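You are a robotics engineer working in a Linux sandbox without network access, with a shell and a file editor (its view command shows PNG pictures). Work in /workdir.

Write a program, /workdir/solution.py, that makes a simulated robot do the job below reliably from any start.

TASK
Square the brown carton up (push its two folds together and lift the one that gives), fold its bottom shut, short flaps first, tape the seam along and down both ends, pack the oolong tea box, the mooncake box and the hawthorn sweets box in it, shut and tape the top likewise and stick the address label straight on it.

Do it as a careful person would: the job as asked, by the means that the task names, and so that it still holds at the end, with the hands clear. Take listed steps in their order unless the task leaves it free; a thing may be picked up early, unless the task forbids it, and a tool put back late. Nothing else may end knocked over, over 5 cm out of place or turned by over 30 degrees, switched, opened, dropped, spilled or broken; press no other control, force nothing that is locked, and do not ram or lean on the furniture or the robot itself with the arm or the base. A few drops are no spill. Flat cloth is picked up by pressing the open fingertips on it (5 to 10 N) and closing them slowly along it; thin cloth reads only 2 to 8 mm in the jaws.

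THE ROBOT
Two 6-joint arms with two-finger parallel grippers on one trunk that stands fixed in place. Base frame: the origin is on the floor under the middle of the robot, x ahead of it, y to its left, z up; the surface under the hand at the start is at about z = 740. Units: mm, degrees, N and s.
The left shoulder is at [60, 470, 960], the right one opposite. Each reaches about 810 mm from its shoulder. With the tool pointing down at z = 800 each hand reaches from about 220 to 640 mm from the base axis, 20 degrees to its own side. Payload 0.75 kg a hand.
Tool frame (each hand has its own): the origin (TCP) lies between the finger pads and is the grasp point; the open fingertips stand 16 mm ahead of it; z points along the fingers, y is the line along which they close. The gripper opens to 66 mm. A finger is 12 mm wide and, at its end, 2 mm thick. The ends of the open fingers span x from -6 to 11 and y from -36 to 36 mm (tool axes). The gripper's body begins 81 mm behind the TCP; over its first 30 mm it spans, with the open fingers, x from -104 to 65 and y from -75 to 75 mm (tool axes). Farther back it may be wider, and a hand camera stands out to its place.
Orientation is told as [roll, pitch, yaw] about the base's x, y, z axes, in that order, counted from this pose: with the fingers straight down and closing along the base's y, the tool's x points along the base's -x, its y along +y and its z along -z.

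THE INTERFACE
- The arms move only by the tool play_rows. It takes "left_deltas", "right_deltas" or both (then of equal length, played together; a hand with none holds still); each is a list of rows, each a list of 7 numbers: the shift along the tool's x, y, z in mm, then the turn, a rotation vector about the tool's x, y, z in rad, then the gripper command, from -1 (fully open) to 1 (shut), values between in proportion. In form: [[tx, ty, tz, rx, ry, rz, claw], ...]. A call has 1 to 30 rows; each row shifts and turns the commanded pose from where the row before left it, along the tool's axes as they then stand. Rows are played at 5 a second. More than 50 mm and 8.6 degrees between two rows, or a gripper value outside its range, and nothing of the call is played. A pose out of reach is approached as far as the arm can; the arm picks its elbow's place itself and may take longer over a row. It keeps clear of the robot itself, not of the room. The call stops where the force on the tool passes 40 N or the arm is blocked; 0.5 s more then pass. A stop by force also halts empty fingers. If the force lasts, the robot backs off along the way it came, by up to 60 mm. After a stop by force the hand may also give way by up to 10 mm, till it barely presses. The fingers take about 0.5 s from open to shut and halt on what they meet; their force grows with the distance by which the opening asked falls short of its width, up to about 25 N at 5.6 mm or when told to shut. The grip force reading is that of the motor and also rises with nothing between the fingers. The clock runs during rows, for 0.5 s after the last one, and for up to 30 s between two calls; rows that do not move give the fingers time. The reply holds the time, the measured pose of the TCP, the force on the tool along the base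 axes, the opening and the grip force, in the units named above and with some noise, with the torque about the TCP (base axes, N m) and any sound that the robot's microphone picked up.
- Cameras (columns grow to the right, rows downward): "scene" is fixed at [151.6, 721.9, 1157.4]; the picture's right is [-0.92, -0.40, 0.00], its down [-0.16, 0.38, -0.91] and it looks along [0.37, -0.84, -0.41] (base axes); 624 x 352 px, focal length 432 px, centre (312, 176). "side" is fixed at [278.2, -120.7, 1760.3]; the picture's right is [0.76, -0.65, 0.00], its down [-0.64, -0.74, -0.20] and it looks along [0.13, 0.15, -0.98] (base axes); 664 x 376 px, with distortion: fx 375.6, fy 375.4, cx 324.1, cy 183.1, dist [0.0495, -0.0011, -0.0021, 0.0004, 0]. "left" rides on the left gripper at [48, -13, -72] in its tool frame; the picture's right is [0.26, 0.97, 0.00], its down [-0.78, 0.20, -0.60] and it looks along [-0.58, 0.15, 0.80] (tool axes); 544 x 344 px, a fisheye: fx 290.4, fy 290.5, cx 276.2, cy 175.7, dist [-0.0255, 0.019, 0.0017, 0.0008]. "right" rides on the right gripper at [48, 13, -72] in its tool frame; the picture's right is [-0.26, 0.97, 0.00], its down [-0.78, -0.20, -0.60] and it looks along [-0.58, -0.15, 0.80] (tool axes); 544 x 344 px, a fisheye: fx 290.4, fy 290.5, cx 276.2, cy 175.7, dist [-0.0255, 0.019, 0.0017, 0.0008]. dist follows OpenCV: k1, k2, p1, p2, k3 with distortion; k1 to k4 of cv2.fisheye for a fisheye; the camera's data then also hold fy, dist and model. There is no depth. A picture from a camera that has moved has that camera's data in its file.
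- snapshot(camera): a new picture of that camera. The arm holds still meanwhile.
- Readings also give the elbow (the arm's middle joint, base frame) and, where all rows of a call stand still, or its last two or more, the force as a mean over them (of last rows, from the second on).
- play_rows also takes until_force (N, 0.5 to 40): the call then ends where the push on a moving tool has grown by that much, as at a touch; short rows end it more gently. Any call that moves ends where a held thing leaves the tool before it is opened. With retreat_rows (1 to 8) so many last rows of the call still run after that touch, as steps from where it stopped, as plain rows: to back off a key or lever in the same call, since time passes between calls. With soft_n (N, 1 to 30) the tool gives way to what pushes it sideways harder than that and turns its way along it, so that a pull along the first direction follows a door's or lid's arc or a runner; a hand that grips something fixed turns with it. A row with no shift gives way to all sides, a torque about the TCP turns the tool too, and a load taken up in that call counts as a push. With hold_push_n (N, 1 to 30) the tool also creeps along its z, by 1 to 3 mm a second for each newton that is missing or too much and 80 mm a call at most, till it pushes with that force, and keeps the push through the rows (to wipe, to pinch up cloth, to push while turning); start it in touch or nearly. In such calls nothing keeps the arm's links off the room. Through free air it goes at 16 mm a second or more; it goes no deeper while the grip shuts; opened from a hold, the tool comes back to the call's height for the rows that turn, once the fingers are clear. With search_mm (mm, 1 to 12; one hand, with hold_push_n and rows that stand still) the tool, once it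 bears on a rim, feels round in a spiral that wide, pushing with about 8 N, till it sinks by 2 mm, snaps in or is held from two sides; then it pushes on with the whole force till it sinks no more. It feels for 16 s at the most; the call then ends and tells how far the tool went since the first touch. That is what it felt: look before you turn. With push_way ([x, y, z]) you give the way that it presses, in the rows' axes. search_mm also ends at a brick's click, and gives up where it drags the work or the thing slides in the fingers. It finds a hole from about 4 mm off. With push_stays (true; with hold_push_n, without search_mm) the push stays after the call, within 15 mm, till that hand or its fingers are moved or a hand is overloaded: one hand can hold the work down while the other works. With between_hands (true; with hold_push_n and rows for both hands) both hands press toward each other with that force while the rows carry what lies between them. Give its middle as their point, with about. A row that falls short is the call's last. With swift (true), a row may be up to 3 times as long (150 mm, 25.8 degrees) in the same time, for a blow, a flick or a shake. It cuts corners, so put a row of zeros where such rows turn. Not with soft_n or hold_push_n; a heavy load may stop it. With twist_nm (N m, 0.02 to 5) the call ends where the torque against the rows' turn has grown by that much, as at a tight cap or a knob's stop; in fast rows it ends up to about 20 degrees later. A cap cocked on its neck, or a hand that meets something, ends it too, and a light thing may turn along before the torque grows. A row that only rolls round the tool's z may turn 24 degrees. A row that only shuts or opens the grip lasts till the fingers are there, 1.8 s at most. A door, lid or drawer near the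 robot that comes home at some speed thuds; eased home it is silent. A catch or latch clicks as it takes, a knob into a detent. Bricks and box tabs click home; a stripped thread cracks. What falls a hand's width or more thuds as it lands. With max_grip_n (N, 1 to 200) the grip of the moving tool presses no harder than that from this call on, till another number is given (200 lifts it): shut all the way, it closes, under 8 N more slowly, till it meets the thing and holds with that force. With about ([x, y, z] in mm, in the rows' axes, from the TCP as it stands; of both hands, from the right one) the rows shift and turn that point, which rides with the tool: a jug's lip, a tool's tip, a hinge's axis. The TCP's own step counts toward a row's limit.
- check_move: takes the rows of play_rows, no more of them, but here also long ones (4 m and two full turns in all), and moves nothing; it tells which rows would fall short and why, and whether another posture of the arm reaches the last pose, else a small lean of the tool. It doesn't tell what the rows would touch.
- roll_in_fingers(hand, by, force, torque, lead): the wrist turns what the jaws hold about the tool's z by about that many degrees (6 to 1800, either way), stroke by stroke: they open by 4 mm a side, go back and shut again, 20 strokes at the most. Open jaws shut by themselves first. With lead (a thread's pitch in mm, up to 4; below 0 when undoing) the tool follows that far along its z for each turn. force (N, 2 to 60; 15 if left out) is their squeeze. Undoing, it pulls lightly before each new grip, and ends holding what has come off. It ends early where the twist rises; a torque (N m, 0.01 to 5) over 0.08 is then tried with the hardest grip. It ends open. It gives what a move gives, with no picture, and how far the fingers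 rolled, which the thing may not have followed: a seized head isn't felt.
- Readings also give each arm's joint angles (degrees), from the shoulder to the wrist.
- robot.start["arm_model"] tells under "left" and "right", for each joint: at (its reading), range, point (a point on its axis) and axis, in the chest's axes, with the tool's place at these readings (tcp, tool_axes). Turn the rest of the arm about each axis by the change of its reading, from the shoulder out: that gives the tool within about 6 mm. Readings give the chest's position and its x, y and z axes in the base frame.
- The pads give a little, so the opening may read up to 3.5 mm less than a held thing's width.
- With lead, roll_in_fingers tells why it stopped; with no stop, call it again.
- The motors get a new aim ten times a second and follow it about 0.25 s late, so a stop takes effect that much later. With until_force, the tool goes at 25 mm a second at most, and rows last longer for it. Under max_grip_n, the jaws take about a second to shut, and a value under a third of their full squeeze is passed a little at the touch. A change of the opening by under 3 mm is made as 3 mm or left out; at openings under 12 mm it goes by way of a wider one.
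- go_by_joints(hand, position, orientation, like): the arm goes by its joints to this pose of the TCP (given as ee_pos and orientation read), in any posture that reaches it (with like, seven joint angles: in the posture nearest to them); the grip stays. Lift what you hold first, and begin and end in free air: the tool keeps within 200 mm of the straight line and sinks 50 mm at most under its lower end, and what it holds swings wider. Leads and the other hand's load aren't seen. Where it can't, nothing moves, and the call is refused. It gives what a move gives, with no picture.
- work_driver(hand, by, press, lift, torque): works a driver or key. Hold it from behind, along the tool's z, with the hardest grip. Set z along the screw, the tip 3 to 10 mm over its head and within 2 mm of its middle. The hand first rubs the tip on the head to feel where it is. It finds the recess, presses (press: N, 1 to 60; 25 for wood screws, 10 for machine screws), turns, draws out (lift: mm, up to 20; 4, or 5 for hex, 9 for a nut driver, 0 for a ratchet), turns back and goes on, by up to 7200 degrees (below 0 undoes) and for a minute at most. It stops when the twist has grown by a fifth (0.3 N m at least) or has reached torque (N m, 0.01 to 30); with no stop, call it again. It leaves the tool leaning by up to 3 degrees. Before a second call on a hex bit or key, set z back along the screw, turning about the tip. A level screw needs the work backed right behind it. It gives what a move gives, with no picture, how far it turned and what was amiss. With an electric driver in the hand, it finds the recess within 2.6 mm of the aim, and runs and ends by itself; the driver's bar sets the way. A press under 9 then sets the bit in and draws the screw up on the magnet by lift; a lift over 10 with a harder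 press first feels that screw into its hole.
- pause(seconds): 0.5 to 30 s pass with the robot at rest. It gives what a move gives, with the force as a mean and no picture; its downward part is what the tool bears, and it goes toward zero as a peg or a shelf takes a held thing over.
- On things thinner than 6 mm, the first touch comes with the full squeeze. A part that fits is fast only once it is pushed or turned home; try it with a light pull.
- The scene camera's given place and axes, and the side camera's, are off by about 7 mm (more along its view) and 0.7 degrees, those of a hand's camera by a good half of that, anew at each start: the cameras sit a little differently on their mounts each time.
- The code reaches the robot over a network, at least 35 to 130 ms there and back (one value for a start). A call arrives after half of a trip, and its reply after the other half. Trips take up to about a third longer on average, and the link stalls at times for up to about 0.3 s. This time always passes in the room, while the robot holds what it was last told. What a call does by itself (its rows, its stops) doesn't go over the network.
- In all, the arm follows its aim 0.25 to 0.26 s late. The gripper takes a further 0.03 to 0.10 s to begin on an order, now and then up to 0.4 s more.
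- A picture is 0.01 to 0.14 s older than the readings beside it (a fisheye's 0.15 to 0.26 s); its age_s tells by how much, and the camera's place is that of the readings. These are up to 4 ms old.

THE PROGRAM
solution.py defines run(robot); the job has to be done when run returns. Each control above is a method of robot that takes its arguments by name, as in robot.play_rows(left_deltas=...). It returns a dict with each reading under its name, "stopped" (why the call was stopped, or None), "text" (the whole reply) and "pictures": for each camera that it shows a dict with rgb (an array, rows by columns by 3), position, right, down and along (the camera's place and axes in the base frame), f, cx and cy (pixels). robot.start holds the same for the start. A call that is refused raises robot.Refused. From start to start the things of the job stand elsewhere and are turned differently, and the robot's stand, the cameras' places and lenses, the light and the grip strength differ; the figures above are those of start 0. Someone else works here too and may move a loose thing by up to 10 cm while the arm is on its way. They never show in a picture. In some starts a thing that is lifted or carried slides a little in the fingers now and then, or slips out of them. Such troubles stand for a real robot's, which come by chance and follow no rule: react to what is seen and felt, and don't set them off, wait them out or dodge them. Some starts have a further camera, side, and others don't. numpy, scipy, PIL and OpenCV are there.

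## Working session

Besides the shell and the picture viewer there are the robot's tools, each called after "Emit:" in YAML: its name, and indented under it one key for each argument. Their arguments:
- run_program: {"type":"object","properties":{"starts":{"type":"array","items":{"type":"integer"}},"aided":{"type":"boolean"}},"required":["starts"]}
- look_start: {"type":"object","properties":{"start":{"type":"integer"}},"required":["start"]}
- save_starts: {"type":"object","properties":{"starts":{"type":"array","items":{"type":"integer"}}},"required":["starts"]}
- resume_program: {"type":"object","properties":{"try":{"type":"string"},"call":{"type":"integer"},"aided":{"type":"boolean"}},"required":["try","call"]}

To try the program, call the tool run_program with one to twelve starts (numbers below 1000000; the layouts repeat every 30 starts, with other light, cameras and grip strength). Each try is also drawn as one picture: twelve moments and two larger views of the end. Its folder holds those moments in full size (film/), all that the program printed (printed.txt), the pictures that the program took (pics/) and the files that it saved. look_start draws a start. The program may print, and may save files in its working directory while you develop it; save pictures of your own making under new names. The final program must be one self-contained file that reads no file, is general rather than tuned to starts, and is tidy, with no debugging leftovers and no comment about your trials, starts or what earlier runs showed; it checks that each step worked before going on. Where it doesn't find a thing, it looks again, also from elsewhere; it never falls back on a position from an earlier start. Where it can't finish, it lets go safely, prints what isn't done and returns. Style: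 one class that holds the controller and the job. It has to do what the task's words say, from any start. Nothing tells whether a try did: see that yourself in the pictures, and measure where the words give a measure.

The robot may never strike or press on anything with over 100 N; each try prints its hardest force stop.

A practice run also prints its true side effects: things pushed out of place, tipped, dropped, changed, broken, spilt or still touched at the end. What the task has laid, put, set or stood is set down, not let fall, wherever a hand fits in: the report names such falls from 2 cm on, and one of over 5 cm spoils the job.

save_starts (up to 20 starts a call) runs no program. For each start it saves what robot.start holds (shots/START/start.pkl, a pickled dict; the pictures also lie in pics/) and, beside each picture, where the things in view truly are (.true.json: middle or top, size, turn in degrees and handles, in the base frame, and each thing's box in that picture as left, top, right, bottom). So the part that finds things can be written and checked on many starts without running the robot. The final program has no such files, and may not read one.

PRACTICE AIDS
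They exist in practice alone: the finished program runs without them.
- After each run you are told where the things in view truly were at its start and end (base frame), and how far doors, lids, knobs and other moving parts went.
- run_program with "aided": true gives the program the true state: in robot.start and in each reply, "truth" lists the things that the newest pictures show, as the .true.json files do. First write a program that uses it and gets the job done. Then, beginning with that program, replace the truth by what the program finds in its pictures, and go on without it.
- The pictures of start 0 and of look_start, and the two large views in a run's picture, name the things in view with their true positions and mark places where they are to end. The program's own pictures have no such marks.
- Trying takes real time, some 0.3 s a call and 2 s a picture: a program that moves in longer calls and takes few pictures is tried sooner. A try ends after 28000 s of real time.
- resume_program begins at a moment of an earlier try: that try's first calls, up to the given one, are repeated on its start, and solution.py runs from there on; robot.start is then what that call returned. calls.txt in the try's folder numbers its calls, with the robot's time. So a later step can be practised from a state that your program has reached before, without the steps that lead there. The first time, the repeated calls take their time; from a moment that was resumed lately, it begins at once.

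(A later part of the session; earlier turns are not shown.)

```bash
cd /workdir; cat dev/src/40_table.py
```

```text
    # ---------------------------------------------------------------------------- the table

    def survey(self):
        """Calibrates, finds the things, and maps what else stands on the table."""
        views = self.calibrate()
        for name, finder in self.finders().items():
            self.things[name] = finder(views[12:]) or self.insist(finder, name)
        known = np.any([footprint(placed(*thing), 10) for thing in self.things.values()], 0)
        self.table_top = cv2.medianBlur(np.uint8((share(views, 0, (TABLE_TOP,)) > .2) | known), 5) > 0
        behind = room(self.table_top | (PLAN[..., 0] < 500))
        self.furniture = np.where(behind > 0, np.minimum(20 + 1.4 * behind, 270), 0)
        self.furniture[PLAN[..., 0] < SHELF_FRONT] = SHELF_HEIGHT

    def finders(self):
        """For each thing, what turns views into its (shape, pose), or into None."""
        return {'carton': self.find_flat, 'gun': self.find_gun, 'feeder': self.find_feeder,
                **{name: lambda views, name=name: self.find_box(name, views) for name in BOXES}}

    def find_gun(self, views):
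        parts = [(GUN_HANDLE, share(views, 44, (RED,))), (GUN_HUB, share(views, 54, (RED,))),
                 (GUN_ROLL, share(views, 50, (RED, TAPE, YELLOW)))]
        pose, score = search(parts, range(0, 360, 6))
        pose, support = fit(lambda v: placed(GUN_RED + GUN_MIDDLE, v), pose, (15, 15, 8), views, (RED,), NEARBY)
        return (GUN_BULK, pose) if score > .4 and support > .5 else None

    def find_feeder(self, views):
        parts = [(LABEL, share(views, 75, (WHITE,))), (FEEDER, share(views, 60, (WHITE, GREY, DARK)))]
        pose, score = search(parts, range(-90, 90, 5), room(share(views, 0, (TABLE_TOP,)) > .5) < 70)
        pose, support = fit(lambda v: placed(LABEL, v), pose, (15, 15, 10), views, (WHITE,), NEARBY)
        return (np.concatenate([LABEL, FEEDER]), pose) if score > .5 and support > .5 else None

    def find_box(self, name, views):
        """A box on the table, lying flat or, after a fall, on another face."""
        colour, (length, width, height) = BOXES[name]
        allowed = ~footprint(placed(*self.things['gun']), 10)
        found = []
        for size in (length, width, height), (length, height, width), (width, height, length):
            shape = box_shape(size)
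            pose, score = search([(shape, share(views, .8 * size[2], (colour,)))], range(0, 180, 6), allowed)
            pose, support = fit(lambda v: placed(shape, v), pose, (15, 15, 15), views, (colour,), NEARBY)
            if score > .35 and support > .5:
                found.append((support, shape, pose))
                if support > .8:
                    break
        return max(found, key=lambda entry: entry[0])[1:] if found else None

    def relief(self, *without):
        """The height of what stands on each cell of the plan, with a margin round it."""
        heights = self.furniture
        for name, (shape, pose) in self.things.items():
            if name not in without:
                heights = np.maximum(heights, footprint(placed(shape, pose), 4) * shape[..., 2].max())
        return heights

    def is_clear(self, hand, waypoint, width, relief):
        """Whether a hand reaches a waypoint without meeting anything in a relief."""
        points = waypoint['place'] + hand_points(width) @ waypoint['axes'].T
        return reaches(hand, waypoint) and (points[:, 2] - TABLE - lookup(relief, cells(points), 0)).min() > 3

    # -------------------------------------------------------------------------------- boxes

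    def box_grips(self, name, tilts, sideways=(0,)):
        """The ways to take a box across its width, best first: (hand, point, axes) in its own frame."""
        shape, pose = self.things[name]
        length, width, height = np.ptp(shape, axis=(0, 1))
        relief = self.relief(name)
        grips = []
        for hand, tilt, side, shift, flip in itertools.product(HANDS, tilts, sideways, (0, .25, -.25), (0, 180)):
            axes = facing(flip, tilt, side)
            grip = hand, turn(UP, flip) @ vec(shift * length, 0, height - 2 - abs(tilt) / 5), axes
            if self.can_hold(grip, pose, width, relief):
                roll = inverse(hand, *self.gripping(grip, pose).values())[5]
                cost = abs(tilt) + 2 * abs(side) + 60 * abs(shift) + 60 * (hand == LEFT) + abs(roll) / 50
                grips.append((cost, grip))
        return [grip for _, grip in sorted(grips, key=lambda entry: entry[0])]

    def gripping(self, grip, pose, lift=0):
        _, point, axes = grip
        return aim(placed(point, pose) + UP * lift, turn(UP, pose[2]) @ axes)

    def can_hold(self, grip, pose, width, relief):
        return all(self.is_clear(grip[0], self.gripping(grip, pose, lift), min(66, width + 14), relief)
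                   for lift in (0, HOVER))

    def take_box(self, name, grip):
        """Takes a box and lifts it. False, with the hand open above it, if it moved or slipped."""
        hand, (shape, pose) = grip[0], self.things[name]
        width = np.ptp(shape[..., 1])
        above = self.gripping(grip, pose, HOVER)
        behind = aim(above['place'] + 35 * above['axes'][:, 0], above['axes'])
        self.travel({hand: {**(behind if reaches(hand, behind) else above), 'claw': OPEN}}, rest=2)
        seen, support = fit(lambda v: placed(shape, v), pose, (6, 6, 6), self.look(hand), BOXES[name][:1], NEARBY)
        if support > .65:
            pose = seen
        else:
            self.find_again(name)
            change = self.things[name][1] - pose
            if norm(change[:2]) + abs(wrap(change[2], 180)) > 10:
                return False
            self.travel({hand: above})
        self.things[name] = shape, pose
        self.go({hand: [self.gripping(grip, pose, 30)]}, rest=1)
        self.settle(hand)
        held = self.move({hand: [self.gripping(grip, pose)]}, CREEP) and self.lag(hand)[2] < 6
        if held:
            self.move({hand: [aim(claw=SHUT)]}, rest=5, max_grip_n=BOX_GRIP)
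            held = self.holds(hand, width) and self.move({hand: [self.gripping(grip, pose, HOVER)]})
        if not (held and self.holds(hand, width)):
            self.move({hand: [aim(claw=OPEN), aim(), self.gripping(grip, pose, HOVER)]}, SLOW)
            return False
        self.held_box = name, grip
        return True

    def set_box_down(self, pose):
        """Carries the held box to a pose on the table."""
        name, grip = self.held_box
        hand, shape = grip[0], self.things[name][0]
        self.travel({hand: self.gripping(grip, pose, HOVER)})
        self.go({hand: [self.gripping(grip, pose, 30)]})
        self.go({hand: [self.gripping(grip, pose, 2)]}, CREEP)
        self.things[name] = shape, pose
        self.release(hand, np.ptp(shape[..., 1]), HOVER)

    def holds(self, hand, width, within=5):
        return abs(self.width(hand) - width + 1.3) < within

    def release(self, hand, width, lift):
        """Rests what the hand holds on what is under it, opens a little and rises."""
        self.bear({hand: -3 * UP})
        self.held_box = None
        self.go({hand: [aim(claw=max(OPEN, opening(width + 10)))]}, rest=2)
        self.go({hand: [self.shifted(hand, 35 * UP, push=NO_PUSH)]}, SLOW)
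        self.go({hand: [self.shifted(hand, (lift - 35) * UP)]})

    def find_again(self, name, hands=HANDS):
        self.things[name] = self.insist(self.finders()[name], name, hands)

    def parking(self, name, grip, zone):
        """The best pose outside a zone at which a grip can set a box down and an upright one take it."""
        hand, shape = grip[0], self.things[name][0]
        relief = self.relief(name)
        space = room((relief > 0) | ~self.table_top | zone)
        rim = corners(np.linspace(-1, 1, 5), (-1, 0, 1), (0,)) * np.ptp(shape, axis=(0, 1)) / 2
        poses = corners(np.arange(280, 560, 20), np.arange(100, 580, 20) * SIDE[hand], np.arange(-180, 180, 30))
        free = np.array([lookup(space, cells(placed(rim, pose)), 0).min() for pose in poses])
        cost = norm(poses[:, :2] - PARKING[hand]) - 8 * np.minimum(free, 45)
        cost += np.abs(wrap(poses[:, 2] - self.things[name][1][2])) / 4
        upright = [(hand, UP * (shape[..., 2].max() - 2), facing(flip, PACKING_TILT)) for flip in (0, 180)]
        for pose in poses[free > 12][np.argsort(cost[free > 12])]:
            if self.can_hold(grip, pose, 60, relief) and any(self.can_hold(way, pose, 60, relief) for way in upright):
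                return pose
        return None

    def shift_box(self, name, zone):
        """One try at moving a box out of a zone, to where a hand takes it from straight above."""
        grips = self.box_grips(name, (0, 15, -15, 30, -30, 45, -45), (0, 10, -10))
        if not grips:
            return self.draw_box(name)
        for keep_out, grip in itertools.product((zone, False), grips[:4]):
            pose = self.parking(name, grip, keep_out)
            if pose is not None:
                break
        else:
            raise RuntimeError(f'there is no room to set the {name} down')
        if not self.take_box(name, grip):
            return self.find_again(name)
        self.set_box_down(pose)
        if grip[0] == LEFT:
            self.retire(LEFT)

    def draw_box(self, name):
        """Draws a box that no grip reaches toward the nearer shoulder, under a fingertip."""
        shape, pose = self.things[name]
        top = placed(UP * shape[..., 2].max(), pose)
        hand = min(HANDS, key=lambda hand: norm(SHOULDER[hand] - top))
        space = room(self.relief(name) > 12)
        rim = placed(shape, pose).reshape(-1, 3)
        shifts = {veer: 60 * heading(bearing(SHOULDER[hand] - top) + veer) for veer in range(-75, 76, 15)}
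        veer = max(shifts, key=lambda veer: min(15, lookup(space, cells(rim + shifts[veer]), 0).min()) - abs(veer) / 10)
        self.drag({hand: [top, top + shifts[veer]]}, 4)
        self.find_again(name)

    def drag(self, tracks, force):
        """Presses shut fingertips on the first points of {hand: points} and draws them along the rest."""
        def touching(hand, point):
            hinge = unit(np.cross(UP, SHOULDER[hand] - point))
            for tilt in range(0, 46, 3):
                waypoint = tip_aim(point + UP * 6 * sin(tilt), turn(hinge, tilt) @ TOOL_DOWN, SHUT)
                if all(reaches(hand, aim(waypoint['place'] + UP * lift, waypoint['axes']), 6) for lift in (0, 80)):
                    break
            return waypoint

        paths = {hand: [touching(hand, point) for point in points] for hand, points in tracks.items()}
        self.travel({hand: {**path[0], 'place': path[0]['place'] + 80 * UP} for hand, path in paths.items()})
        self.go({hand: [self.shifted(hand, -60 * UP)] for hand in paths})
        self.go({hand: [self.shifted(hand, -17 * UP)] for hand in paths}, CREEP)
        self.bear({hand: -force * UP for hand in paths})
        self.go({hand: [self.shifted(hand, point['place'] - path[0]['place'], axes=point['axes']) for point in path[1:]]
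                 for hand, path in paths.items()}, SLOW)
        self.go({hand: [aim(push=NO_PUSH), self.shifted(hand, 80 * UP)] for hand in paths})

    def clear_zone(self, zone):
        """Moves the boxes out of a zone."""
        for attempt in range(12):
            inside = [name for name in BOXES if (footprint(placed(*self.things[name])) & zone).any()]
            if not inside:
                return
            inside.sort(key=lambda name: norm(self.things[name][1][:2] - PARKING[RIGHT]))
            self.shift_box(inside[attempt // 4 % len(inside)], zone)
        raise RuntimeError('a box is in the way')

    # ---------------------------------------------------------------------- the flat carton

    def plan_slide(self):
        """Poses along which the flat carton slides, clear of what must stay, to where it can be squared."""
        start = self.things['carton'][1]
        space = room(self.relief('carton', *BOXES) > 0)
        places = corners(np.arange(320, 520, 10), np.arange(-40, 260, 10))
        angles = np.linspace(start[2], SQUARING_POSE[2], 5 + int(abs(start[2] - SQUARING_POSE[2]) / 7))[1:]

        def crowding(points, angle):
            spots = places[:, None] + (points @ turn(UP, angle).T)[:, :2]
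            return 30 * np.maximum(0, 22 - lookup(space, cells(spots), 0).min(1)) ** 2

        steps = norm(places[:, None] - places) ** 2
        cost, parents = norm(places - start[:2]) ** 2, []
        for angle in angles[:-1]:
            total = (cost + crowding(FLAT_RIM, angle))[:, None] + steps
            parents.append(total.argmin(0))
            cost = total.min(0)
        cost += crowding(SQUARING_ROOM, angles[-1]) + 2 * norm(places - SQUARING_POSE[:2]) ** 2
        path = [cost.argmin()]
        for parent in parents[::-1]:
            path.insert(0, parent[path[0]])
        return np.vstack([start, np.column_stack([places[path], angles])])

    def slide(self, path):
        """Slides the flat carton along a path of poses under two fingertips."""
        spots = corners(np.arange(-150, 151, 10), np.arange(-100, 101, 10), (10,))
        tracks = np.stack([placed(spots, pose) for pose in path], 1)
        costs = {hand: norm(tracks[..., :2] - (380, 100 * SIDE[hand])).max(1) for hand in HANDS}
        apart = (tracks[:, None, :, 1] - tracks[None, :, :, 1]).min(2)
        cost = costs[LEFT][:, None] + 2 * costs[RIGHT] + 20 * np.maximum(0, 175 - apart)
        self.drag(dict(zip(HANDS, tracks[list(np.unravel_index(cost.argmin(), cost.shape))])), 6)

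    def lay_out(self):
        """Brings the flat carton to where it can be squared, with the boxes out of the way."""
        for _ in range(8):
            path = self.plan_slide()
            zone = np.any([footprint(placed(FLAT, pose), 12) for pose in path[1:]], 0)
            zone |= footprint(placed(FINGER_LANE, path[-1]), 12) | (norm(PLAN - WORK_POSE[:2]) < 200)
            self.clear_zone(zone)
            views = self.look_from(REST)
            moved = False
            for name, finder in self.finders().items():
                before = self.things[name][1]
                self.things[name] = finder(views) or self.things[name]
                moved |= norm(self.things[name][1][:2] - before[:2]) > 15
            if moved:
                continue
            if norm(path[-1, :2] - path[0, :2]) < 18 and abs(path[-1, 2] - path[0, 2]) < 6:
                return
            self.slide(path[np.abs(path[:, 2] - path[0, 2]) < 56])
            self.find_again('carton')
        raise RuntimeError('the flat carton does not come into place')
```

```bash
cd /workdir; cat dev/src/50_carton.py
```

```text
    # -------------------------------------------------------------------- the opened carton

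    def find_carton(self, form, guesses, hands=HANDS):
        """Finds the opened carton, whose shape is form(*angles), from guesses (x, y, heading, *angles).

        An angle that is guessed as 90 or 180 is held there.
        """
        def finder(views):
            found = []
            for moved, guess in itertools.product((False, True), guesses):
                if moved:
                    guess = search_near(views, form(*guess[3:]), guess, CARTON_COLOURS)
                spread = (15, 15, 8, *np.where(np.isin(guess[3:].round(1), (90, 180)), .001, 10))
                found.append(fit(lambda v: placed(form(*v[3:]), v), guess, spread, views, CARTON_COLOURS))
                if found[-1][1] > .85 or len(found) >= len(guesses) and max(entry[1] for entry in found) > .7:
                    break
            values, support = max(found, key=lambda entry: entry[1])
            return (form(*values[3:]), values) if support > .6 else None

        self.things['carton'] = self.insist(finder, 'carton', hands)
        return self.things['carton'][1]

    def find_standing(self, *flaps, near=None, hands=HANDS):
        """Finds the standing carton. flaps are guesses of its upper flaps' angles."""
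        near = self.things['carton'][1] if near is None else near
        return self.find_carton(lambda *upper: standing_carton(self.level, upper),
                                [vec(*near[:3], *upper) for upper in flaps or [near[3:]]], hands)

    def square(self):
        """Opens the flat or half open carton into a tube."""
        if self.things['carton'][0] is FLAT:
            self.lay_out()
            flat = self.things['carton'][1]
            self.things['carton'] = lying_carton(2), vec(*placed(-70 * AHEAD, flat)[:2], flat[2], 0)
        self.raise_walls(self.things['carton'][1], *[(14, 40), (11, 35), (17, 44)][self.attempt % 3])

    def is_square(self):
        shape, pose = self.things['carton']
        if shape is not FLAT:
            pushed = vec(*placed(130 * AHEAD, pose)[:2], pose[2], 88)
            corner = self.find_carton(lying_carton, [pushed, *(vec(*pose[:3], angle) for angle in (2, 25, 50))])[3]
            if corner > 8:
                return corner > 82
        self.find_again('carton')
        return False

    def raise_walls(self, pose, left_tilt, right_tilt):
        """Pushes the two folds together, swings the one that gives up, and presses it well past the square."""
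        across, start = heading(pose[2]), pose[3]

        def spoke(angle):
            return across * cos(angle) + UP * sin(angle)

        def fingers(angle, gap=0, lift=0, squeeze=0, swing=0, weight=0):
            """Late in the swing the left hand pushes the lower wall on, under the fold."""
            push = swing * spoke(angle + 90) - squeeze * spoke(angle)
            slid = 140 * max(0, cos(75) - cos(angle))
            tilts = (np.interp(angle, (30, 80, 115), (left_tilt, 28, 46)),
                     np.interp(angle, (30, 60, 90, 115), (right_tilt, 45, 35, 15)))
            foot = placed(vec(slid - 100 - gap - 3 * sin(angle), 0, 12 * sin(tilts[0]) + angle / 20 + lift), pose)
            fold = placed(vec(slid + 100, 0, 3 + 5 * cos(angle) + lift), pose) + (140 + gap) * spoke(angle)
            block = -push * (1, 1, 0) + min(3, slid) * across - 3 * UP * (lift == 0)
            return {LEFT: tip_aim(foot, facing(pose[2], tilts[0]), opening(20), block, -1),
                    RIGHT: tip_aim(fold, facing(pose[2] + 180, tilts[1]), opening(20), push - UP * weight, -1)}

        def both(*stages):
            return {hand: [stage[hand] for stage in stages] for hand in HANDS}

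        def swinging(*angles):
            return both(*(fingers(angle, 0, 0, np.interp(angle, (20, 60, 90, 115), (22, 13, 9, 12)),
                                  np.interp(angle, (80, 115), (5, 8))) for angle in angles))

        def pressing(angles, weight):
            """From where the right hand is, past the square, along the arc of the fold."""
            place = self.pose(RIGHT)[0]
            first = 90 + np.degrees(np.arccos(np.clip((place[2] - TABLE - 22) / 140, .7, .95)))
            return [aim(place + 140 * (spoke(angle) - spoke(first)), push=-weight * UP) for angle in angles]

        self.travel(fingers(start, 14, 100))
        self.go(both(fingers(start, 14, 15)), rest=1)
        self.settle(*HANDS, within=2)
        self.go(both(fingers(start, 14, weight=3), fingers(start, squeeze=6, weight=3),
                     fingers(start, squeeze=22 if start < 20 else 12, weight=2)), CREEP, rest=1)
        raised = self.move(swinging(start + 6, start + 14, start + 22), CREEP, rest=1) and norm(self.lag(RIGHT)) < 22
        if raised and self.move(swinging(*np.linspace(min(start + 30, 117), 117, 10)), SLOW, rest=1):
            self.move({RIGHT: [aim(self.pose(RIGHT)[0], push=-12 * UP)]}, CREEP)
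            self.move({LEFT: [self.shifted(LEFT, rise * UP - back * across, push=NO_PUSH)
                              for rise, back in ((0, 0), (5, 30), (110, 125))]}, SLOW)
            self.move({RIGHT: pressing((134,), 12)}, CREEP, rest=1)
            self.bear({RIGHT: -14 * UP})
            self.wait(18)
            self.move({RIGHT: [*pressing((125, 112, 100), 4), aim(push=NO_PUSH)]}, CREEP)
            self.go({RIGHT: [self.shifted(RIGHT, 30 * UP + 15 * across), self.shifted(RIGHT, 70 * UP + 120 * across)]})
        else:
            self.move({hand: [self.shifted(hand, 15 * UP - 30 * SIDE[hand] * across, push=NO_PUSH),
                              self.shifted(hand, 120 * UP - 60 * SIDE[hand] * across)] for hand in HANDS}, SLOW)

    def stand_up(self):
        """Pinches the upper flap of the lying carton and sets the carton on its far end."""
        pose = self.things['carton'][1]
        start = vec(*placed(70 * cos(pose[3]) * AHEAD, pose)[:2], wrap(pose[2] + 180))
        skew = np.clip(55 - start[2], -18, 18)
        grip = frame(vec(sin(skew), 0, -cos(skew)), -LEFTWARD)

        def holding(tipped, lead=0, lift=0, back=0, claw=None):
            spot = STANDING_POSE + (start - STANDING_POSE) * tipped / 90
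            middle = placed(UP * (ON_FLAPS * cos(tipped) + 73 * sin(tipped) + lift), spot)
            axes = turn(UP, spot[2]) @ turn(AHEAD, lead - tipped) @ grip
            flap = turn(UP, spot[2]) @ turn(AHEAD, -tipped) @ vec(0, -71.5, LONG_HINGE + 24)
            return aim(middle + flap - back * axes[:, 2] * (1, 1, tipped < 45), axes, claw)

        self.travel({LEFT: holding(90, 30, 90, 100, OPEN)})
        self.go({LEFT: [holding(90, 24, 12, 95), holding(90, 18, 5, 45)]})
        self.go({LEFT: [holding(90, 10, 2)]}, SLOW, rest=1)
        self.settle(LEFT, within=2)
        self.pinch(LEFT)
        self.go({LEFT: [holding(tipped, 0, 30) for tipped in range(75, -1, -15)]})
        self.go({LEFT: [holding(0, 2, -1)]}, CREEP, rest=1)
        self.go({LEFT: [aim(claw=opening(36))]}, rest=2)
        self.go({LEFT: [self.shifted(LEFT, -95 * self.goal[LEFT]['axes'][:, 2])]})

    def pinch(self, hand):
        self.go({hand: [aim(claw=SHUT)]}, rest=5, max_grip_n=200)
        if not self.holds(hand, 4, 2):
            raise RuntimeError('the flap is not between the fingers')

    def is_standing(self):
        """Whether the carton stands on its open flaps, or still lies."""
        lying, self.level = self.things['carton'][1], ON_FLAPS
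        pose = self.find_carton(lambda *angles: standing_carton(ON_FLAPS, angles) if angles[1:] else lying_carton(*angles),
                                [vec(*STANDING_POSE, *STRAIGHT), lying, vec(*STANDING_POSE - (0, 0, 180), lying[3])])
        return len(pose) > 4

    def at_flap(self, wall, angle, radius, gap, along=0):
        """A point gap outside an upper flap that stands at an angle, and the flap's outward normal.

        wall is the outward direction of the flap's wall in the carton's axes.
        """
        pose = self.things['carton'][1]
        half, hinge = (100, SHORT_HINGE) if wall[0] else (70, LONG_HINGE)
        normal = wall * cos(angle) + UP * sin(angle)
        point = wall * (half - radius * sin(angle)) + UP * (self.level + hinge + radius * cos(angle))
        point = point + gap * normal + along * (LEFTWARD if wall[0] else AHEAD)
        return placed(point, pose), turn(UP, pose[2]) @ normal

    def place_carton(self, target):
        """Pinches the left flap of the standing carton and moves the carton to a pose.

        A flap that is spread wide is lifted by the closing fingers, which keeps the hand off the shelf.
        """
        for _ in range(4):
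            pose = self.things['carton'][1]
            if norm(pose[:2] - target[:2]) < 12 and abs(pose[2] - target[2]) < 4:
                return
            angle = pose[5] + np.clip(-45 - pose[5], 0, 17)
            axes = turn(UP, pose[2]) @ turn(AHEAD, angle) @ facing(180, 0)
            place, _ = self.at_flap(LEFTWARD, angle, 35, 1.5)
            self.travel({LEFT: aim(place - 110 * axes[:, 2], axes, OPEN)})
            self.go({LEFT: [aim(place - 60 * axes[:, 2])]})
            self.go({LEFT: [aim(place)]}, SLOW, rest=1)
            self.pinch(LEFT)
            swing = turn(UP, target[2] - pose[2])
            end = placed(0 * UP, target) + swing @ (place - placed(0 * UP, pose))
            self.go({LEFT: [aim(place + 6 * UP), aim(end + 6 * UP, swing @ axes), aim(end)]}, SLOW, rest=1)
            self.go({LEFT: [aim(claw=opening(50))]}, rest=2)
            self.go({LEFT: [self.shifted(LEFT, -90 * self.goal[LEFT]['axes'][:, 2])]})
            self.find_standing(near=vec(*target, *pose[3:]))
        raise RuntimeError('the carton does not come into place')

    def fold_short_flaps(self, hold):
        """Folds both short flaps in as far as they go and holds them there, so that they stay level."""
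        angle_of = self.things['carton'][1][2]

        def finger(hand, angle, radius=50, gap=5, force=0):
            tilt = np.interp(angle, (95, 140), (25, 13))
            place, normal = self.at_flap(SIDE[hand] * AHEAD, angle, radius, gap, -20)
            axes = turn(UP, angle_of) @ turn(LEFTWARD, tilt * SIDE[hand]) @ facing(-90, 12)
            return tip_aim(place, axes, SHUT, -force * normal)

        self.travel({hand: finger(hand, 0, 130, 40) for hand in HANDS})
        self.go({hand: [finger(hand, 0, 48, 25)] for hand in HANDS})
        self.go({hand: [finger(hand, 0, 48), *(finger(hand, angle, force=7) for angle in range(13, 144, 13))]
                 for hand in HANDS}, SLOW, rest=1)
        self.go({hand: [finger(hand, 146, force=11)] for hand in HANDS}, SLOW)
        self.wait(hold)
        self.go({hand: [finger(hand, 130), finger(hand, 105), finger(hand, 80), finger(hand, 30, 110)]
                 for hand in HANDS})

    def fold_long_flaps(self):
        """Folds both long flaps shut and leaves the right hand holding them down astride the seam."""
        pose = self.things['carton'][1]
        start = {LEFT: pose[5], RIGHT: pose[3]}
        axes = {LEFT: facing(pose[2] - 110, 45), RIGHT: facing(pose[2] + 40, 45)}

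        def finger(hand, angle, radius=52, gap=0, force=0):
            gap += 8 + np.interp(angle, (-60, -20, 0), (8, 0, 0))
            place, normal = self.at_flap(SIDE[hand] * LEFTWARD, angle, radius, gap, 68)
            return tip_aim(place, axes[hand], SHUT, -force * normal)

        self.travel({hand: finger(hand, start[hand], 105, 60) for hand in HANDS})
        self.go({hand: [finger(hand, start[hand], gap=25)] for hand in HANDS})
        self.go({hand: [finger(hand, start[hand]),
                        *(finger(hand, angle, force=max(4, angle / 10)) for angle in np.linspace(start[hand], 90, 11)[1:])]
                 for hand in HANDS}, SLOW, rest=1)
        self.bear({hand: -9 * UP for hand in HANDS})
        if max(self.pose(hand)[0][2] - finger(hand, 90)['place'][2] for hand in HANDS) > 9:
            raise RuntimeError('the long flaps do not lie flat')
        self.go({RIGHT: [self.shifted(RIGHT, 9 * UP, push=NO_PUSH), self.astride(HOLD_AT, 0, 9), aim()]}, CREEP)
        self.go({RIGHT: [self.astride(HOLD_AT, 15)]}, CREEP, rest=1)
        self.go({LEFT: [self.shifted(LEFT, 100 * UP + 60 * heading(pose[2] + 90), push=NO_PUSH)]})

    def astride(self, along, force, lift=0):
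        """The waypoint of the right hand with a fingertip on each side of the seam."""
        pose = self.things['carton'][1]
        return tip_aim(placed(vec(along, 0, self.level + ON_BOTTOM + lift), pose), facing(pose[2] + 40, 45),
                       opening(60), -force * UP, 1)

    def turn_over(self):
        """Pushes the carton clear of the shelf and rolls it on by quarter turns, squeezed between its long walls.

        The right hand's shut fingers are the pivot. The left hand's two fingertips bear and turn
        the carton, for which they must stand nearly square on its wall.
        """
        pose = self.things['carton'][1]
        start, done = pose[:3], 90 if len(pose) == 4 and pose[3] > 45 else 0

        def squeezing(hand, rolled, wrist=0, lift=0, gap=0, force=0, pushed=1):
            spot = start + (ROLLING_POSE - start) * pushed
            if hand == LEFT:
                tilt = 52 + 31 * pushed
                axes = turn(UP, spot[2]) @ turn(LEFTWARD, wrist) @ facing(-90, tilt)
            else:
                tilt, axes = 52, facing(90 + spot[2] / 8, 52)
            place = vec(0, SIDE[hand] * (73 + gap + 6 * cos(tilt)), pivot_height(rolled) + lift + 13 * (1 - pushed))
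            push = -force * SIDE[hand] * heading(spot[2] + 90)
            return tip_aim(placed(place, spot), axes, OPEN if hand == LEFT else SHUT, push)

        def both(*stages):
            return {hand: [squeezing(hand, *stage) for stage in stages] for hand in HANDS}

        near = squeezing(LEFT, done, lift=60, gap=45, pushed=0)
        self.travel({RIGHT: squeezing(RIGHT, done, lift=90, gap=50, pushed=0)})
        self.by_joints(LEFT, inverse(LEFT, near['place'], near['axes'], ROLLING_POSTURE))
        self.go(both((done, 0, 0, 15, 0, 0)))
        self.go(both(*((done, 0, 0, 0, 4, pushed) for pushed in (0, .3, .6)), (done, 0, 0, 0, 2), (done, 0, 0, 12)), CREEP)
        for first in range(done, 180, 90):
            last = first + 90
            self.go(both((first, 0, 0, 15), (first, first, 0, 12)), rest=1)
            self.settle(*HANDS, within=2)
            self.go(both((first, first), (first, first, 0, 0, SQUEEZE)), CREEP, rest=1)
            self.go(both(*((first + part, first - part, 20, 0, SQUEEZE) for part in range(0, 91, 15))), SLOW)
            self.go(both((last, first - 90, -2, 0, SQUEEZE), (last, first - 90), (last, first - 90, 0, 15)), CREEP)
        self.go(both((180, 0, 70, 35, 0, .8), (180, 0, 140, 50, 0, .6)))

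    def is_upright(self):
        """Whether the carton stands on its taped bottom, or on an end wall, or still on its open flaps."""
        guesses = [vec(*ROLLING_POSE, rolled) for rolled in (180, 90, 0)]
        pose = self.find_carton(rolled_carton, [*guesses, vec(*self.things['carton'][1][:3], 0)])
        if pose[3] > 135:
            self.level = ON_BOTTOM
            self.things['carton'] = standing_carton(ON_BOTTOM, STRAIGHT), vec(*pose[:3], *STRAIGHT)
        return pose[3] > 135

    def spread_flaps(self):
        """Bends both long flaps outward, so that a hand fits into the carton."""
        def finger(hand, angle, radius=52, gap=0, force=0):
            gap += np.interp(angle, (-20, 0), (4, 9))
            place, normal = self.at_flap(SIDE[hand] * LEFTWARD, angle, radius, -gap)
            axes = facing(self.things['carton'][1][2] + 90 + 90 * SIDE[hand], 32, np.interp(angle, (-100, -40), (-18, 0)))
            return tip_aim(place, axes, SHUT, force * normal)

        self.place_carton(WORK_POSE)
        bends = np.linspace(-12, -106 - 12 * min(self.attempt, 2), 9)
        self.travel({hand: finger(hand, 0, 130, 10) for hand in HANDS})
        self.go({hand: [finger(hand, 0, gap=10)] for hand in HANDS}, SLOW)
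        self.go({hand: [finger(hand, 0), *(finger(hand, angle, force=9) for angle in bends)] for hand in HANDS},
                SLOW, rest=1)
        self.wait(4)
        self.go({hand: [finger(hand, -95), finger(hand, -70), finger(hand, -45), finger(hand, -35, 130)] for hand in HANDS})

    def is_spread(self):
        pose = self.find_standing(*((right, 0, left, 0) for right, left in [(-60, -60), (-35, -35), (-60, 0), (0, -60), (0, 0)]))
        return max(pose[3], pose[5]) < -50
```

```bash
cd /workdir; cat dev/src/60_tape.py dev/src/70_pack.py
```

```text
    # --------------------------------------------------------------------------------- tape

    def gun_grasp(self, pose, droop=0, lift=0):
        """The waypoint on the handle of the gun that lies at a pose, or that droops onto its roller there."""
        reach = GUN_ROLLER[0] - GUN_HOLD[0]
        shift = vec(reach * (1 - cos(droop)) + 29 * sin(droop), 0, reach * sin(droop) - 29 * (1 - cos(droop)) + lift)
        place = placed(GUN_MIDDLE + GUN_HOLD + shift, pose)
        roll = inverse(LEFT, place, facing(pose[2] + 180, 0))[5]
        return aim(place, facing(pose[2] + 180 + np.clip(roll, -171, 171) - roll, 0))

    def seat_gun(self, values):
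        """The gun's place and axes in the tool frame, when shifted and turned by values in the fingers."""
        taken = facing(180, 0).T
        seat = taken @ turn(LEFTWARD, GUN_DROOP) @ turn(values[3:])
        return taken @ (GUN_PIVOT - GUN_HOLD) + seat @ (values[:3] - GUN_PIVOT), seat

    def hold_gun(self, offset, seat):
        self.gun_grip, self.contact[LEFT] = (offset, seat), offset + seat @ GUN_ROLLER

    def take_gun(self):
        """Takes the gun by its handle with the left hand.

        The grip is light till the handle has risen, so that the gun comes to hang more in line with the fingers.
        """
        for _ in range(5):
            self.find_again('gun', (LEFT,))
            pose = self.things['gun'][1]
            self.travel({LEFT: {**self.gun_grasp(pose, 0, 130), 'claw': opening(46)}}, rest=2)
            seen, support = fit(lambda v: placed(GUN_RED + GUN_MIDDLE, v), pose, (5, 10, 4), self.look(LEFT), (RED,))
            if support < .5 or norm(seen - pose) > 15:
                continue
            self.go({LEFT: [self.gun_grasp(seen, 0, 45)]}, rest=1)
            self.settle(LEFT)
            if self.move({LEFT: [self.gun_grasp(seen)]}, CREEP, rest=1) and self.lag(LEFT)[2] < 6:
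                self.settle(LEFT)
                self.move({LEFT: [aim(claw=SHUT)]}, rest=5, max_grip_n=12)
                if self.gun_home is None and self.holds(LEFT, HANDLE_WIDTH, 7):
                    self.gun_home = seen
                self.move({LEFT: [{**self.gun_grasp(seen, droop), 'push': 3 * UP}
                                  for droop in np.linspace(0, GUN_DROOP, 5)[1:]]}, SLOW, rest=1)
                self.move({LEFT: [aim()]}, rest=3, max_grip_n=200)
                self.hold_gun(*self.seat_gun(np.zeros(6)))
                lifted = self.shifted(LEFT, 190 * UP - 60 * AHEAD, push=NO_PUSH)
                if self.holds(LEFT, HANDLE_WIDTH, 7) and self.move({LEFT: [lifted]}):
                    return
            self.contact[LEFT], self.gun_grip = FINGERTIPS, None
            self.move({LEFT: [aim(claw=opening(46), push=NO_PUSH), aim(), self.shifted(LEFT, HOVER * UP)]}, SLOW)
        raise RuntimeError('the tape gun cannot be taken')

    def gun_aim(self, roller, axes, push=NO_PUSH):
        """The waypoint that has the roller's middle at a place and the gun along these axes."""
        tool = axes @ self.gun_grip[1].T
        return aim(roller - tool @ self.contact[LEFT], tool, push=push)

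    def gauge_gun(self):
        """Shows the gun's hub aslant to the scene camera, to measure how the gun sits in the fingers."""
        self.travel({LEFT: self.gun_aim(vec(340, 240, TABLE + 170), turn(UP, 75) @ gun_axes(0))}, rest=2)
        place, axes = self.pose(LEFT)

        def shape_of(values):
            offset, seat = self.seat_gun(values)
            return place + (offset + GUN_HUB @ seat.T) @ axes.T

        values, support = fit(shape_of, np.zeros(6), (4, 2, 4, 2, 4, .5), self.look('scene'), (RED,), (40, 20, 8, 3))
        if support > .5:
            self.hold_gun(*self.seat_gun(values * (.4, 0, .7, 0, 1, 0)))

    def rolling(self, along, height, lean, aside=0, forward=0, down=0):
        """The waypoint that has the roller's middle at a place by the seam, and pushes it along the seam and down.

        The fingers hold the gun off its middle plane. Where it is pushed lengthwise it is
        canted, so that it does not buckle sideways in them.
        """
        pose = self.things['carton'][1]
        body = turn(UP, pose[2])
        stretches = (-110, -86, 92, 110)
        aside += (0, -6, 6)[self.bad_strips % 3] + np.interp(along, stretches, (2, -2, -3, -6))
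        roller = placed(vec(along, aside, self.level + ON_BOTTOM + height), pose)
        axes = body @ gun_axes(lean) @ turn(LEFTWARD, np.interp(along, stretches, (0, 2, 2, 5)))
        return self.gun_aim(roller, axes, body @ vec(forward, 0, -down))

    def lay_tape(self):
        """Rolls one strip up the near end, along the seam and down the far end, and tears it off.

        On the ends the roller's load prises the fingers apart, by which the gun swings back in them.
        """
        end, top = 103 + ROLLER_RADIUS, ROLLER_RADIUS
        self.gauge_gun()
        width, rips = self.width(LEFT), self.rips
        self.travel({LEFT: self.rolling(-50, 35, 0, 130)})
        self.go({LEFT: [self.rolling(-132, 30, 0, 70), self.rolling(-132, 0, -3, 30)]})
        for force in END_PRESS + vec(0, 4, 8):
            self.go({LEFT: [self.rolling(-132, -10, -5), self.rolling(-132, -TAPE_DROP, -5)]}, rest=1)
            self.go({LEFT: [self.rolling(-end, -TAPE_DROP, -5, forward=force)]}, CREEP, rest=1)
            self.go({LEFT: [self.rolling(-end, -10, -5, forward=force), self.rolling(-end, -6, -5, forward=5)]}, CREEP)
            if self.rips > rips:
                break
        self.go({LEFT: [self.rolling(-end, 24, -5, forward=5)]}, CREEP)
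        for along in (-86, -76, -66):
            along += 12 * np.clip(self.width(LEFT) - width, 0, 2.5)
            self.go({LEFT: [self.rolling(along, 22, 3), self.rolling(along, -4, 5)]}, CREEP, rest=1)
            if self.lag(LEFT)[2] > 5:
                offset, seat = self.gun_grip
                self.hold_gun(offset + (self.lag(LEFT)[2] - top - 4) * seat[:, 0], seat)
                break
            self.go({LEFT: [self.rolling(along, 22, 3)]}, CREEP)
        self.go({LEFT: [self.rolling(along, top, 5, down=TOP_PRESS)]}, CREEP)
        self.go({RIGHT: [self.astride(HOLD_AT, 0, 20), self.shifted(RIGHT, vec(0, -150, 70), push=NO_PUSH)]})
        self.go({LEFT: [self.rolling(92, top, 7, down=TOP_PRESS)]}, CREEP)
        self.hold_down(-70)
        self.go({LEFT: [self.rolling(96, 18, 12), self.rolling(108, 18, 45), self.rolling(122, 10, 72)]}, SLOW)
        self.go({LEFT: [self.rolling(120, -12, 78), self.rolling(end, -12, 80, forward=-10),
                        self.rolling(end, -38, 80, forward=-10), self.rolling(end, -62, 80, forward=-10)]}, CREEP, rest=1)
        self.go({LEFT: [self.rolling(135, 8 - TAPE_DROP, 60), self.rolling(205, 30 - TAPE_DROP, 40)]}, SLOW)
        self.go({LEFT: [self.rolling(190, 40, 25)], RIGHT: [self.astride(-70, 0, 90)]})
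        self.bad_strips += 1

    def hold_down(self, along):
        """Brings the right hand from nearby onto the shut flaps."""
        self.go({RIGHT: [self.astride(along, 0, 40), self.astride(along, 0, 15)]})
        self.go({RIGHT: [self.astride(along, 0), self.astride(along, 15)]}, CREEP)

    def return_gun(self):
        """Lays the gun down where it lay, roller first."""
        hanging = self.gun_grasp(self.gun_home, GUN_DROOP, 35)
        self.travel({LEFT: {**hanging, 'place': hanging['place'] + 155 * UP - 60 * AHEAD}})
        self.go({LEFT: [hanging]}, rest=1)
        self.contact[LEFT], self.gun_grip = FINGERTIPS, None
        self.move({LEFT: [{**self.gun_grasp(self.gun_home, GUN_DROOP), 'push': 3 * UP}]}, CREEP)
        self.move({LEFT: [{**self.gun_grasp(self.gun_home, droop), 'push': UP}
                          for droop in np.linspace(GUN_DROOP, 1, 5)]}, SLOW, max_grip_n=12)
        self.release(LEFT, HANDLE_WIDTH + 13, HOVER)

    def is_taped(self):
        """Whether the seam and 50 mm of each end are more orange than the card beside them."""
        pose = self.things['carton'][1]
        stations = np.r_[-151:-120:15, -80:81:20, 121:152:15]
        runs, asides = np.meshgrid(stations, (-50, -42, -10, 0, 10, 42, 50), indexing='ij')
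        heights = self.level + ON_BOTTOM - np.maximum(0, np.abs(runs) - 103)
        points = placed(np.dstack([np.clip(runs, -103, 103), asides, heights]), pose)
        normals = np.where(np.abs(stations)[:, None] > 103, np.outer(np.sign(stations), heading(pose[2])), UP)
        best = np.zeros(len(stations))
        for post in [REST, *ELSEWHERE]:
            for view in self.look_from(post):
                pixels = project(view, points)
                tint = np.log(lookup(view['light'][..., 0] / view['light'][..., 2], pixels, np.nan, order=1))
                sight = view['eye'] - points[:, 3]
                shown = (sight * normals).sum(1) > .15 * norm(sight)
                shown &= np.isin(lookup(view['colour'], pixels, UNSEEN), (CARD, TAPE, YELLOW, DARK)).all(1)
                excess = np.median(tint[:, 2:5], 1) - np.median(tint[:, [0, 1, 5, 6]], 1)
                best = np.fmax(best, np.where(shown, excess, 0))
            if best.min() > .14:
                return True
        return False

    def shut_flaps(self):
        """Folds whatever flaps stand open, and leaves the right hand holding them down."""
        pose = self.things['carton'][1]
        if max(pose[3], pose[5]) < 25:
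            self.place_carton(WORK_POSE)
            for hold in (20, 30, 30, None):
                pose = self.things['carton'][1]
                if min(pose[4], pose[6]) > 75:
                    break
                if hold is None:
                    raise RuntimeError('the short flaps do not stay down')
                self.fold_short_flaps(hold)
                self.find_standing(*((pose[3], far, pose[5], near) for far, near in [(86, 86), (0, 86), (86, 0), (0, 0)]))
        if min(pose[3], pose[5]) > 80:
            self.travel({RIGHT: self.astride(HOLD_AT, 0, 90)})
            self.hold_down(HOLD_AT)
        else:
            self.fold_long_flaps()
        pose = self.find_standing(FOLDED, (pose[3], 90, 90, 90), (90, 90, pose[5], 90), hands=(LEFT,))
        if min(pose[3:]) < 80:
            raise RuntimeError('a long flap has stayed open')

    def seal(self):
        """Folds the open end of the standing carton shut, tapes it and puts the gun back, as far as that is not done."""
        if self.level not in self.taped:
            self.shut_flaps()
        self.take_gun()
        if self.level not in self.taped:
            self.lay_tape()
        self.return_gun()

    def is_sealed(self):
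        before = self.things['carton'][1][3:]
        pose = self.find_standing(FOLDED, before, *((angle, 86, angle, 86) for angle in (70, 45, 20, -10, -40)))
        if min(pose[3:]) > 80 and self.is_taped():
            self.taped.add(self.level)
            self.bad_strips = 0
        if self.gun_home is not None:
            self.find_again('gun')
            off = self.things['gun'][1] - self.gun_home
            if norm(off[:2]) < 24 and abs(wrap(off[2])) < 12:
                self.gun_home = None
        return self.level in self.taped and self.gun_home is None
    # ------------------------------------------------------------------------------ packing

    def packing_grip(self, name):
        """An upright grip on the middle of a box that lies flat, with the box moved first if it has none."""
        for _ in range(6):
            self.find_again(name)
            for grip in self.box_grips(name, (PACKING_TILT,)):
                if abs(grip[1][0]) < 1:
                    return grip
            self.shift_box(name, norm(PLAN - PACKING_POSE[RIGHT][:2]) < 250)
        raise RuntimeError(f'there is no way to take the {name}')

    def find_packed(self, name, views):
        """Where views show a box inside the carton, in the carton's frame, or None."""
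        colour, size = BOXES[name]
        floor = FLOOR + PACKED_AT[name][1]
        spots = corners(np.arange(-95, 96, 5), np.arange(-65, 66, 5), (floor + size[2],))
        points = placed(spots, self.things['carton'][1])
        seen = max((lookup(view['colour'], project(view, points), UNSEEN) == colour for view in views), key=np.sum)
        return spots[seen].mean(0) if 25 * seen.sum() > size[0] * size[1] / 4 else None

    def pack_box(self, name):
        """Sets a box down across the carton.

        The hand only just fits between the short flaps, so for a place off the middle it leans toward the middle.
        """
        grip = self.packing_grip(name)
        hand = grip[0]
        self.place_carton(PACKING_POSE[hand])
        pose = self.things['carton'][1]
        along, rest = PACKED_AT[name]
        _, width, height = np.ptp(self.things[name][0], axis=(0, 1))
        if rest:
            along = np.clip(np.mean([spot[0] for spot in self.packed.values()]), -8, 8)

        def inside(side, lift):
            axes = turn(UP, pose[2]) @ turn(LEFTWARD, -PACKING_ROLL * np.sign(PACKED_AT[name][0]))
            return aim(placed(vec(along, 3 * side, FLOOR + rest + height + lift), pose),
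                       axes @ facing(90 * side, PACKING_TILT))

        def roll(waypoint):
            return inverse(hand, waypoint['place'], waypoint['axes'])[5]

        taking = roll(self.gripping(grip, self.things[name][1]))
        side = min((1, -1), key=lambda side: abs(roll(inside(side, 0)) - taking) + 9 * max(0, abs(roll(inside(side, 0))) - 160))
        above = 190 - FLOOR - rest
        raised = self.gripping(grip, (*PARKING[hand], self.things[name][1][2]), 195)
        if not self.take_box(name, grip):
            raise RuntimeError(f'the {name} is not in the hand')
        self.travel({hand: raised})
        self.travel({hand: inside(side, above)})
        self.go({hand: [inside(side, 95)]}, SLOW, rest=1)
        self.settle(hand)
        self.go({hand: [inside(side, 2)]}, CREEP, rest=1)
        self.release(hand, width - 2, above)

    def is_packed(self, name):
        """Whether a box is in the carton, or else on the table."""
        self.find_standing()

        def finder(views):
            spot = self.find_packed(name, views)
            return self.find_box(name, views) if spot is None else (None, spot)

        shape, place = self.insist(finder, name)
        if shape is None:
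            self.packed[name] = place
            del self.things[name]
        return shape is None
```

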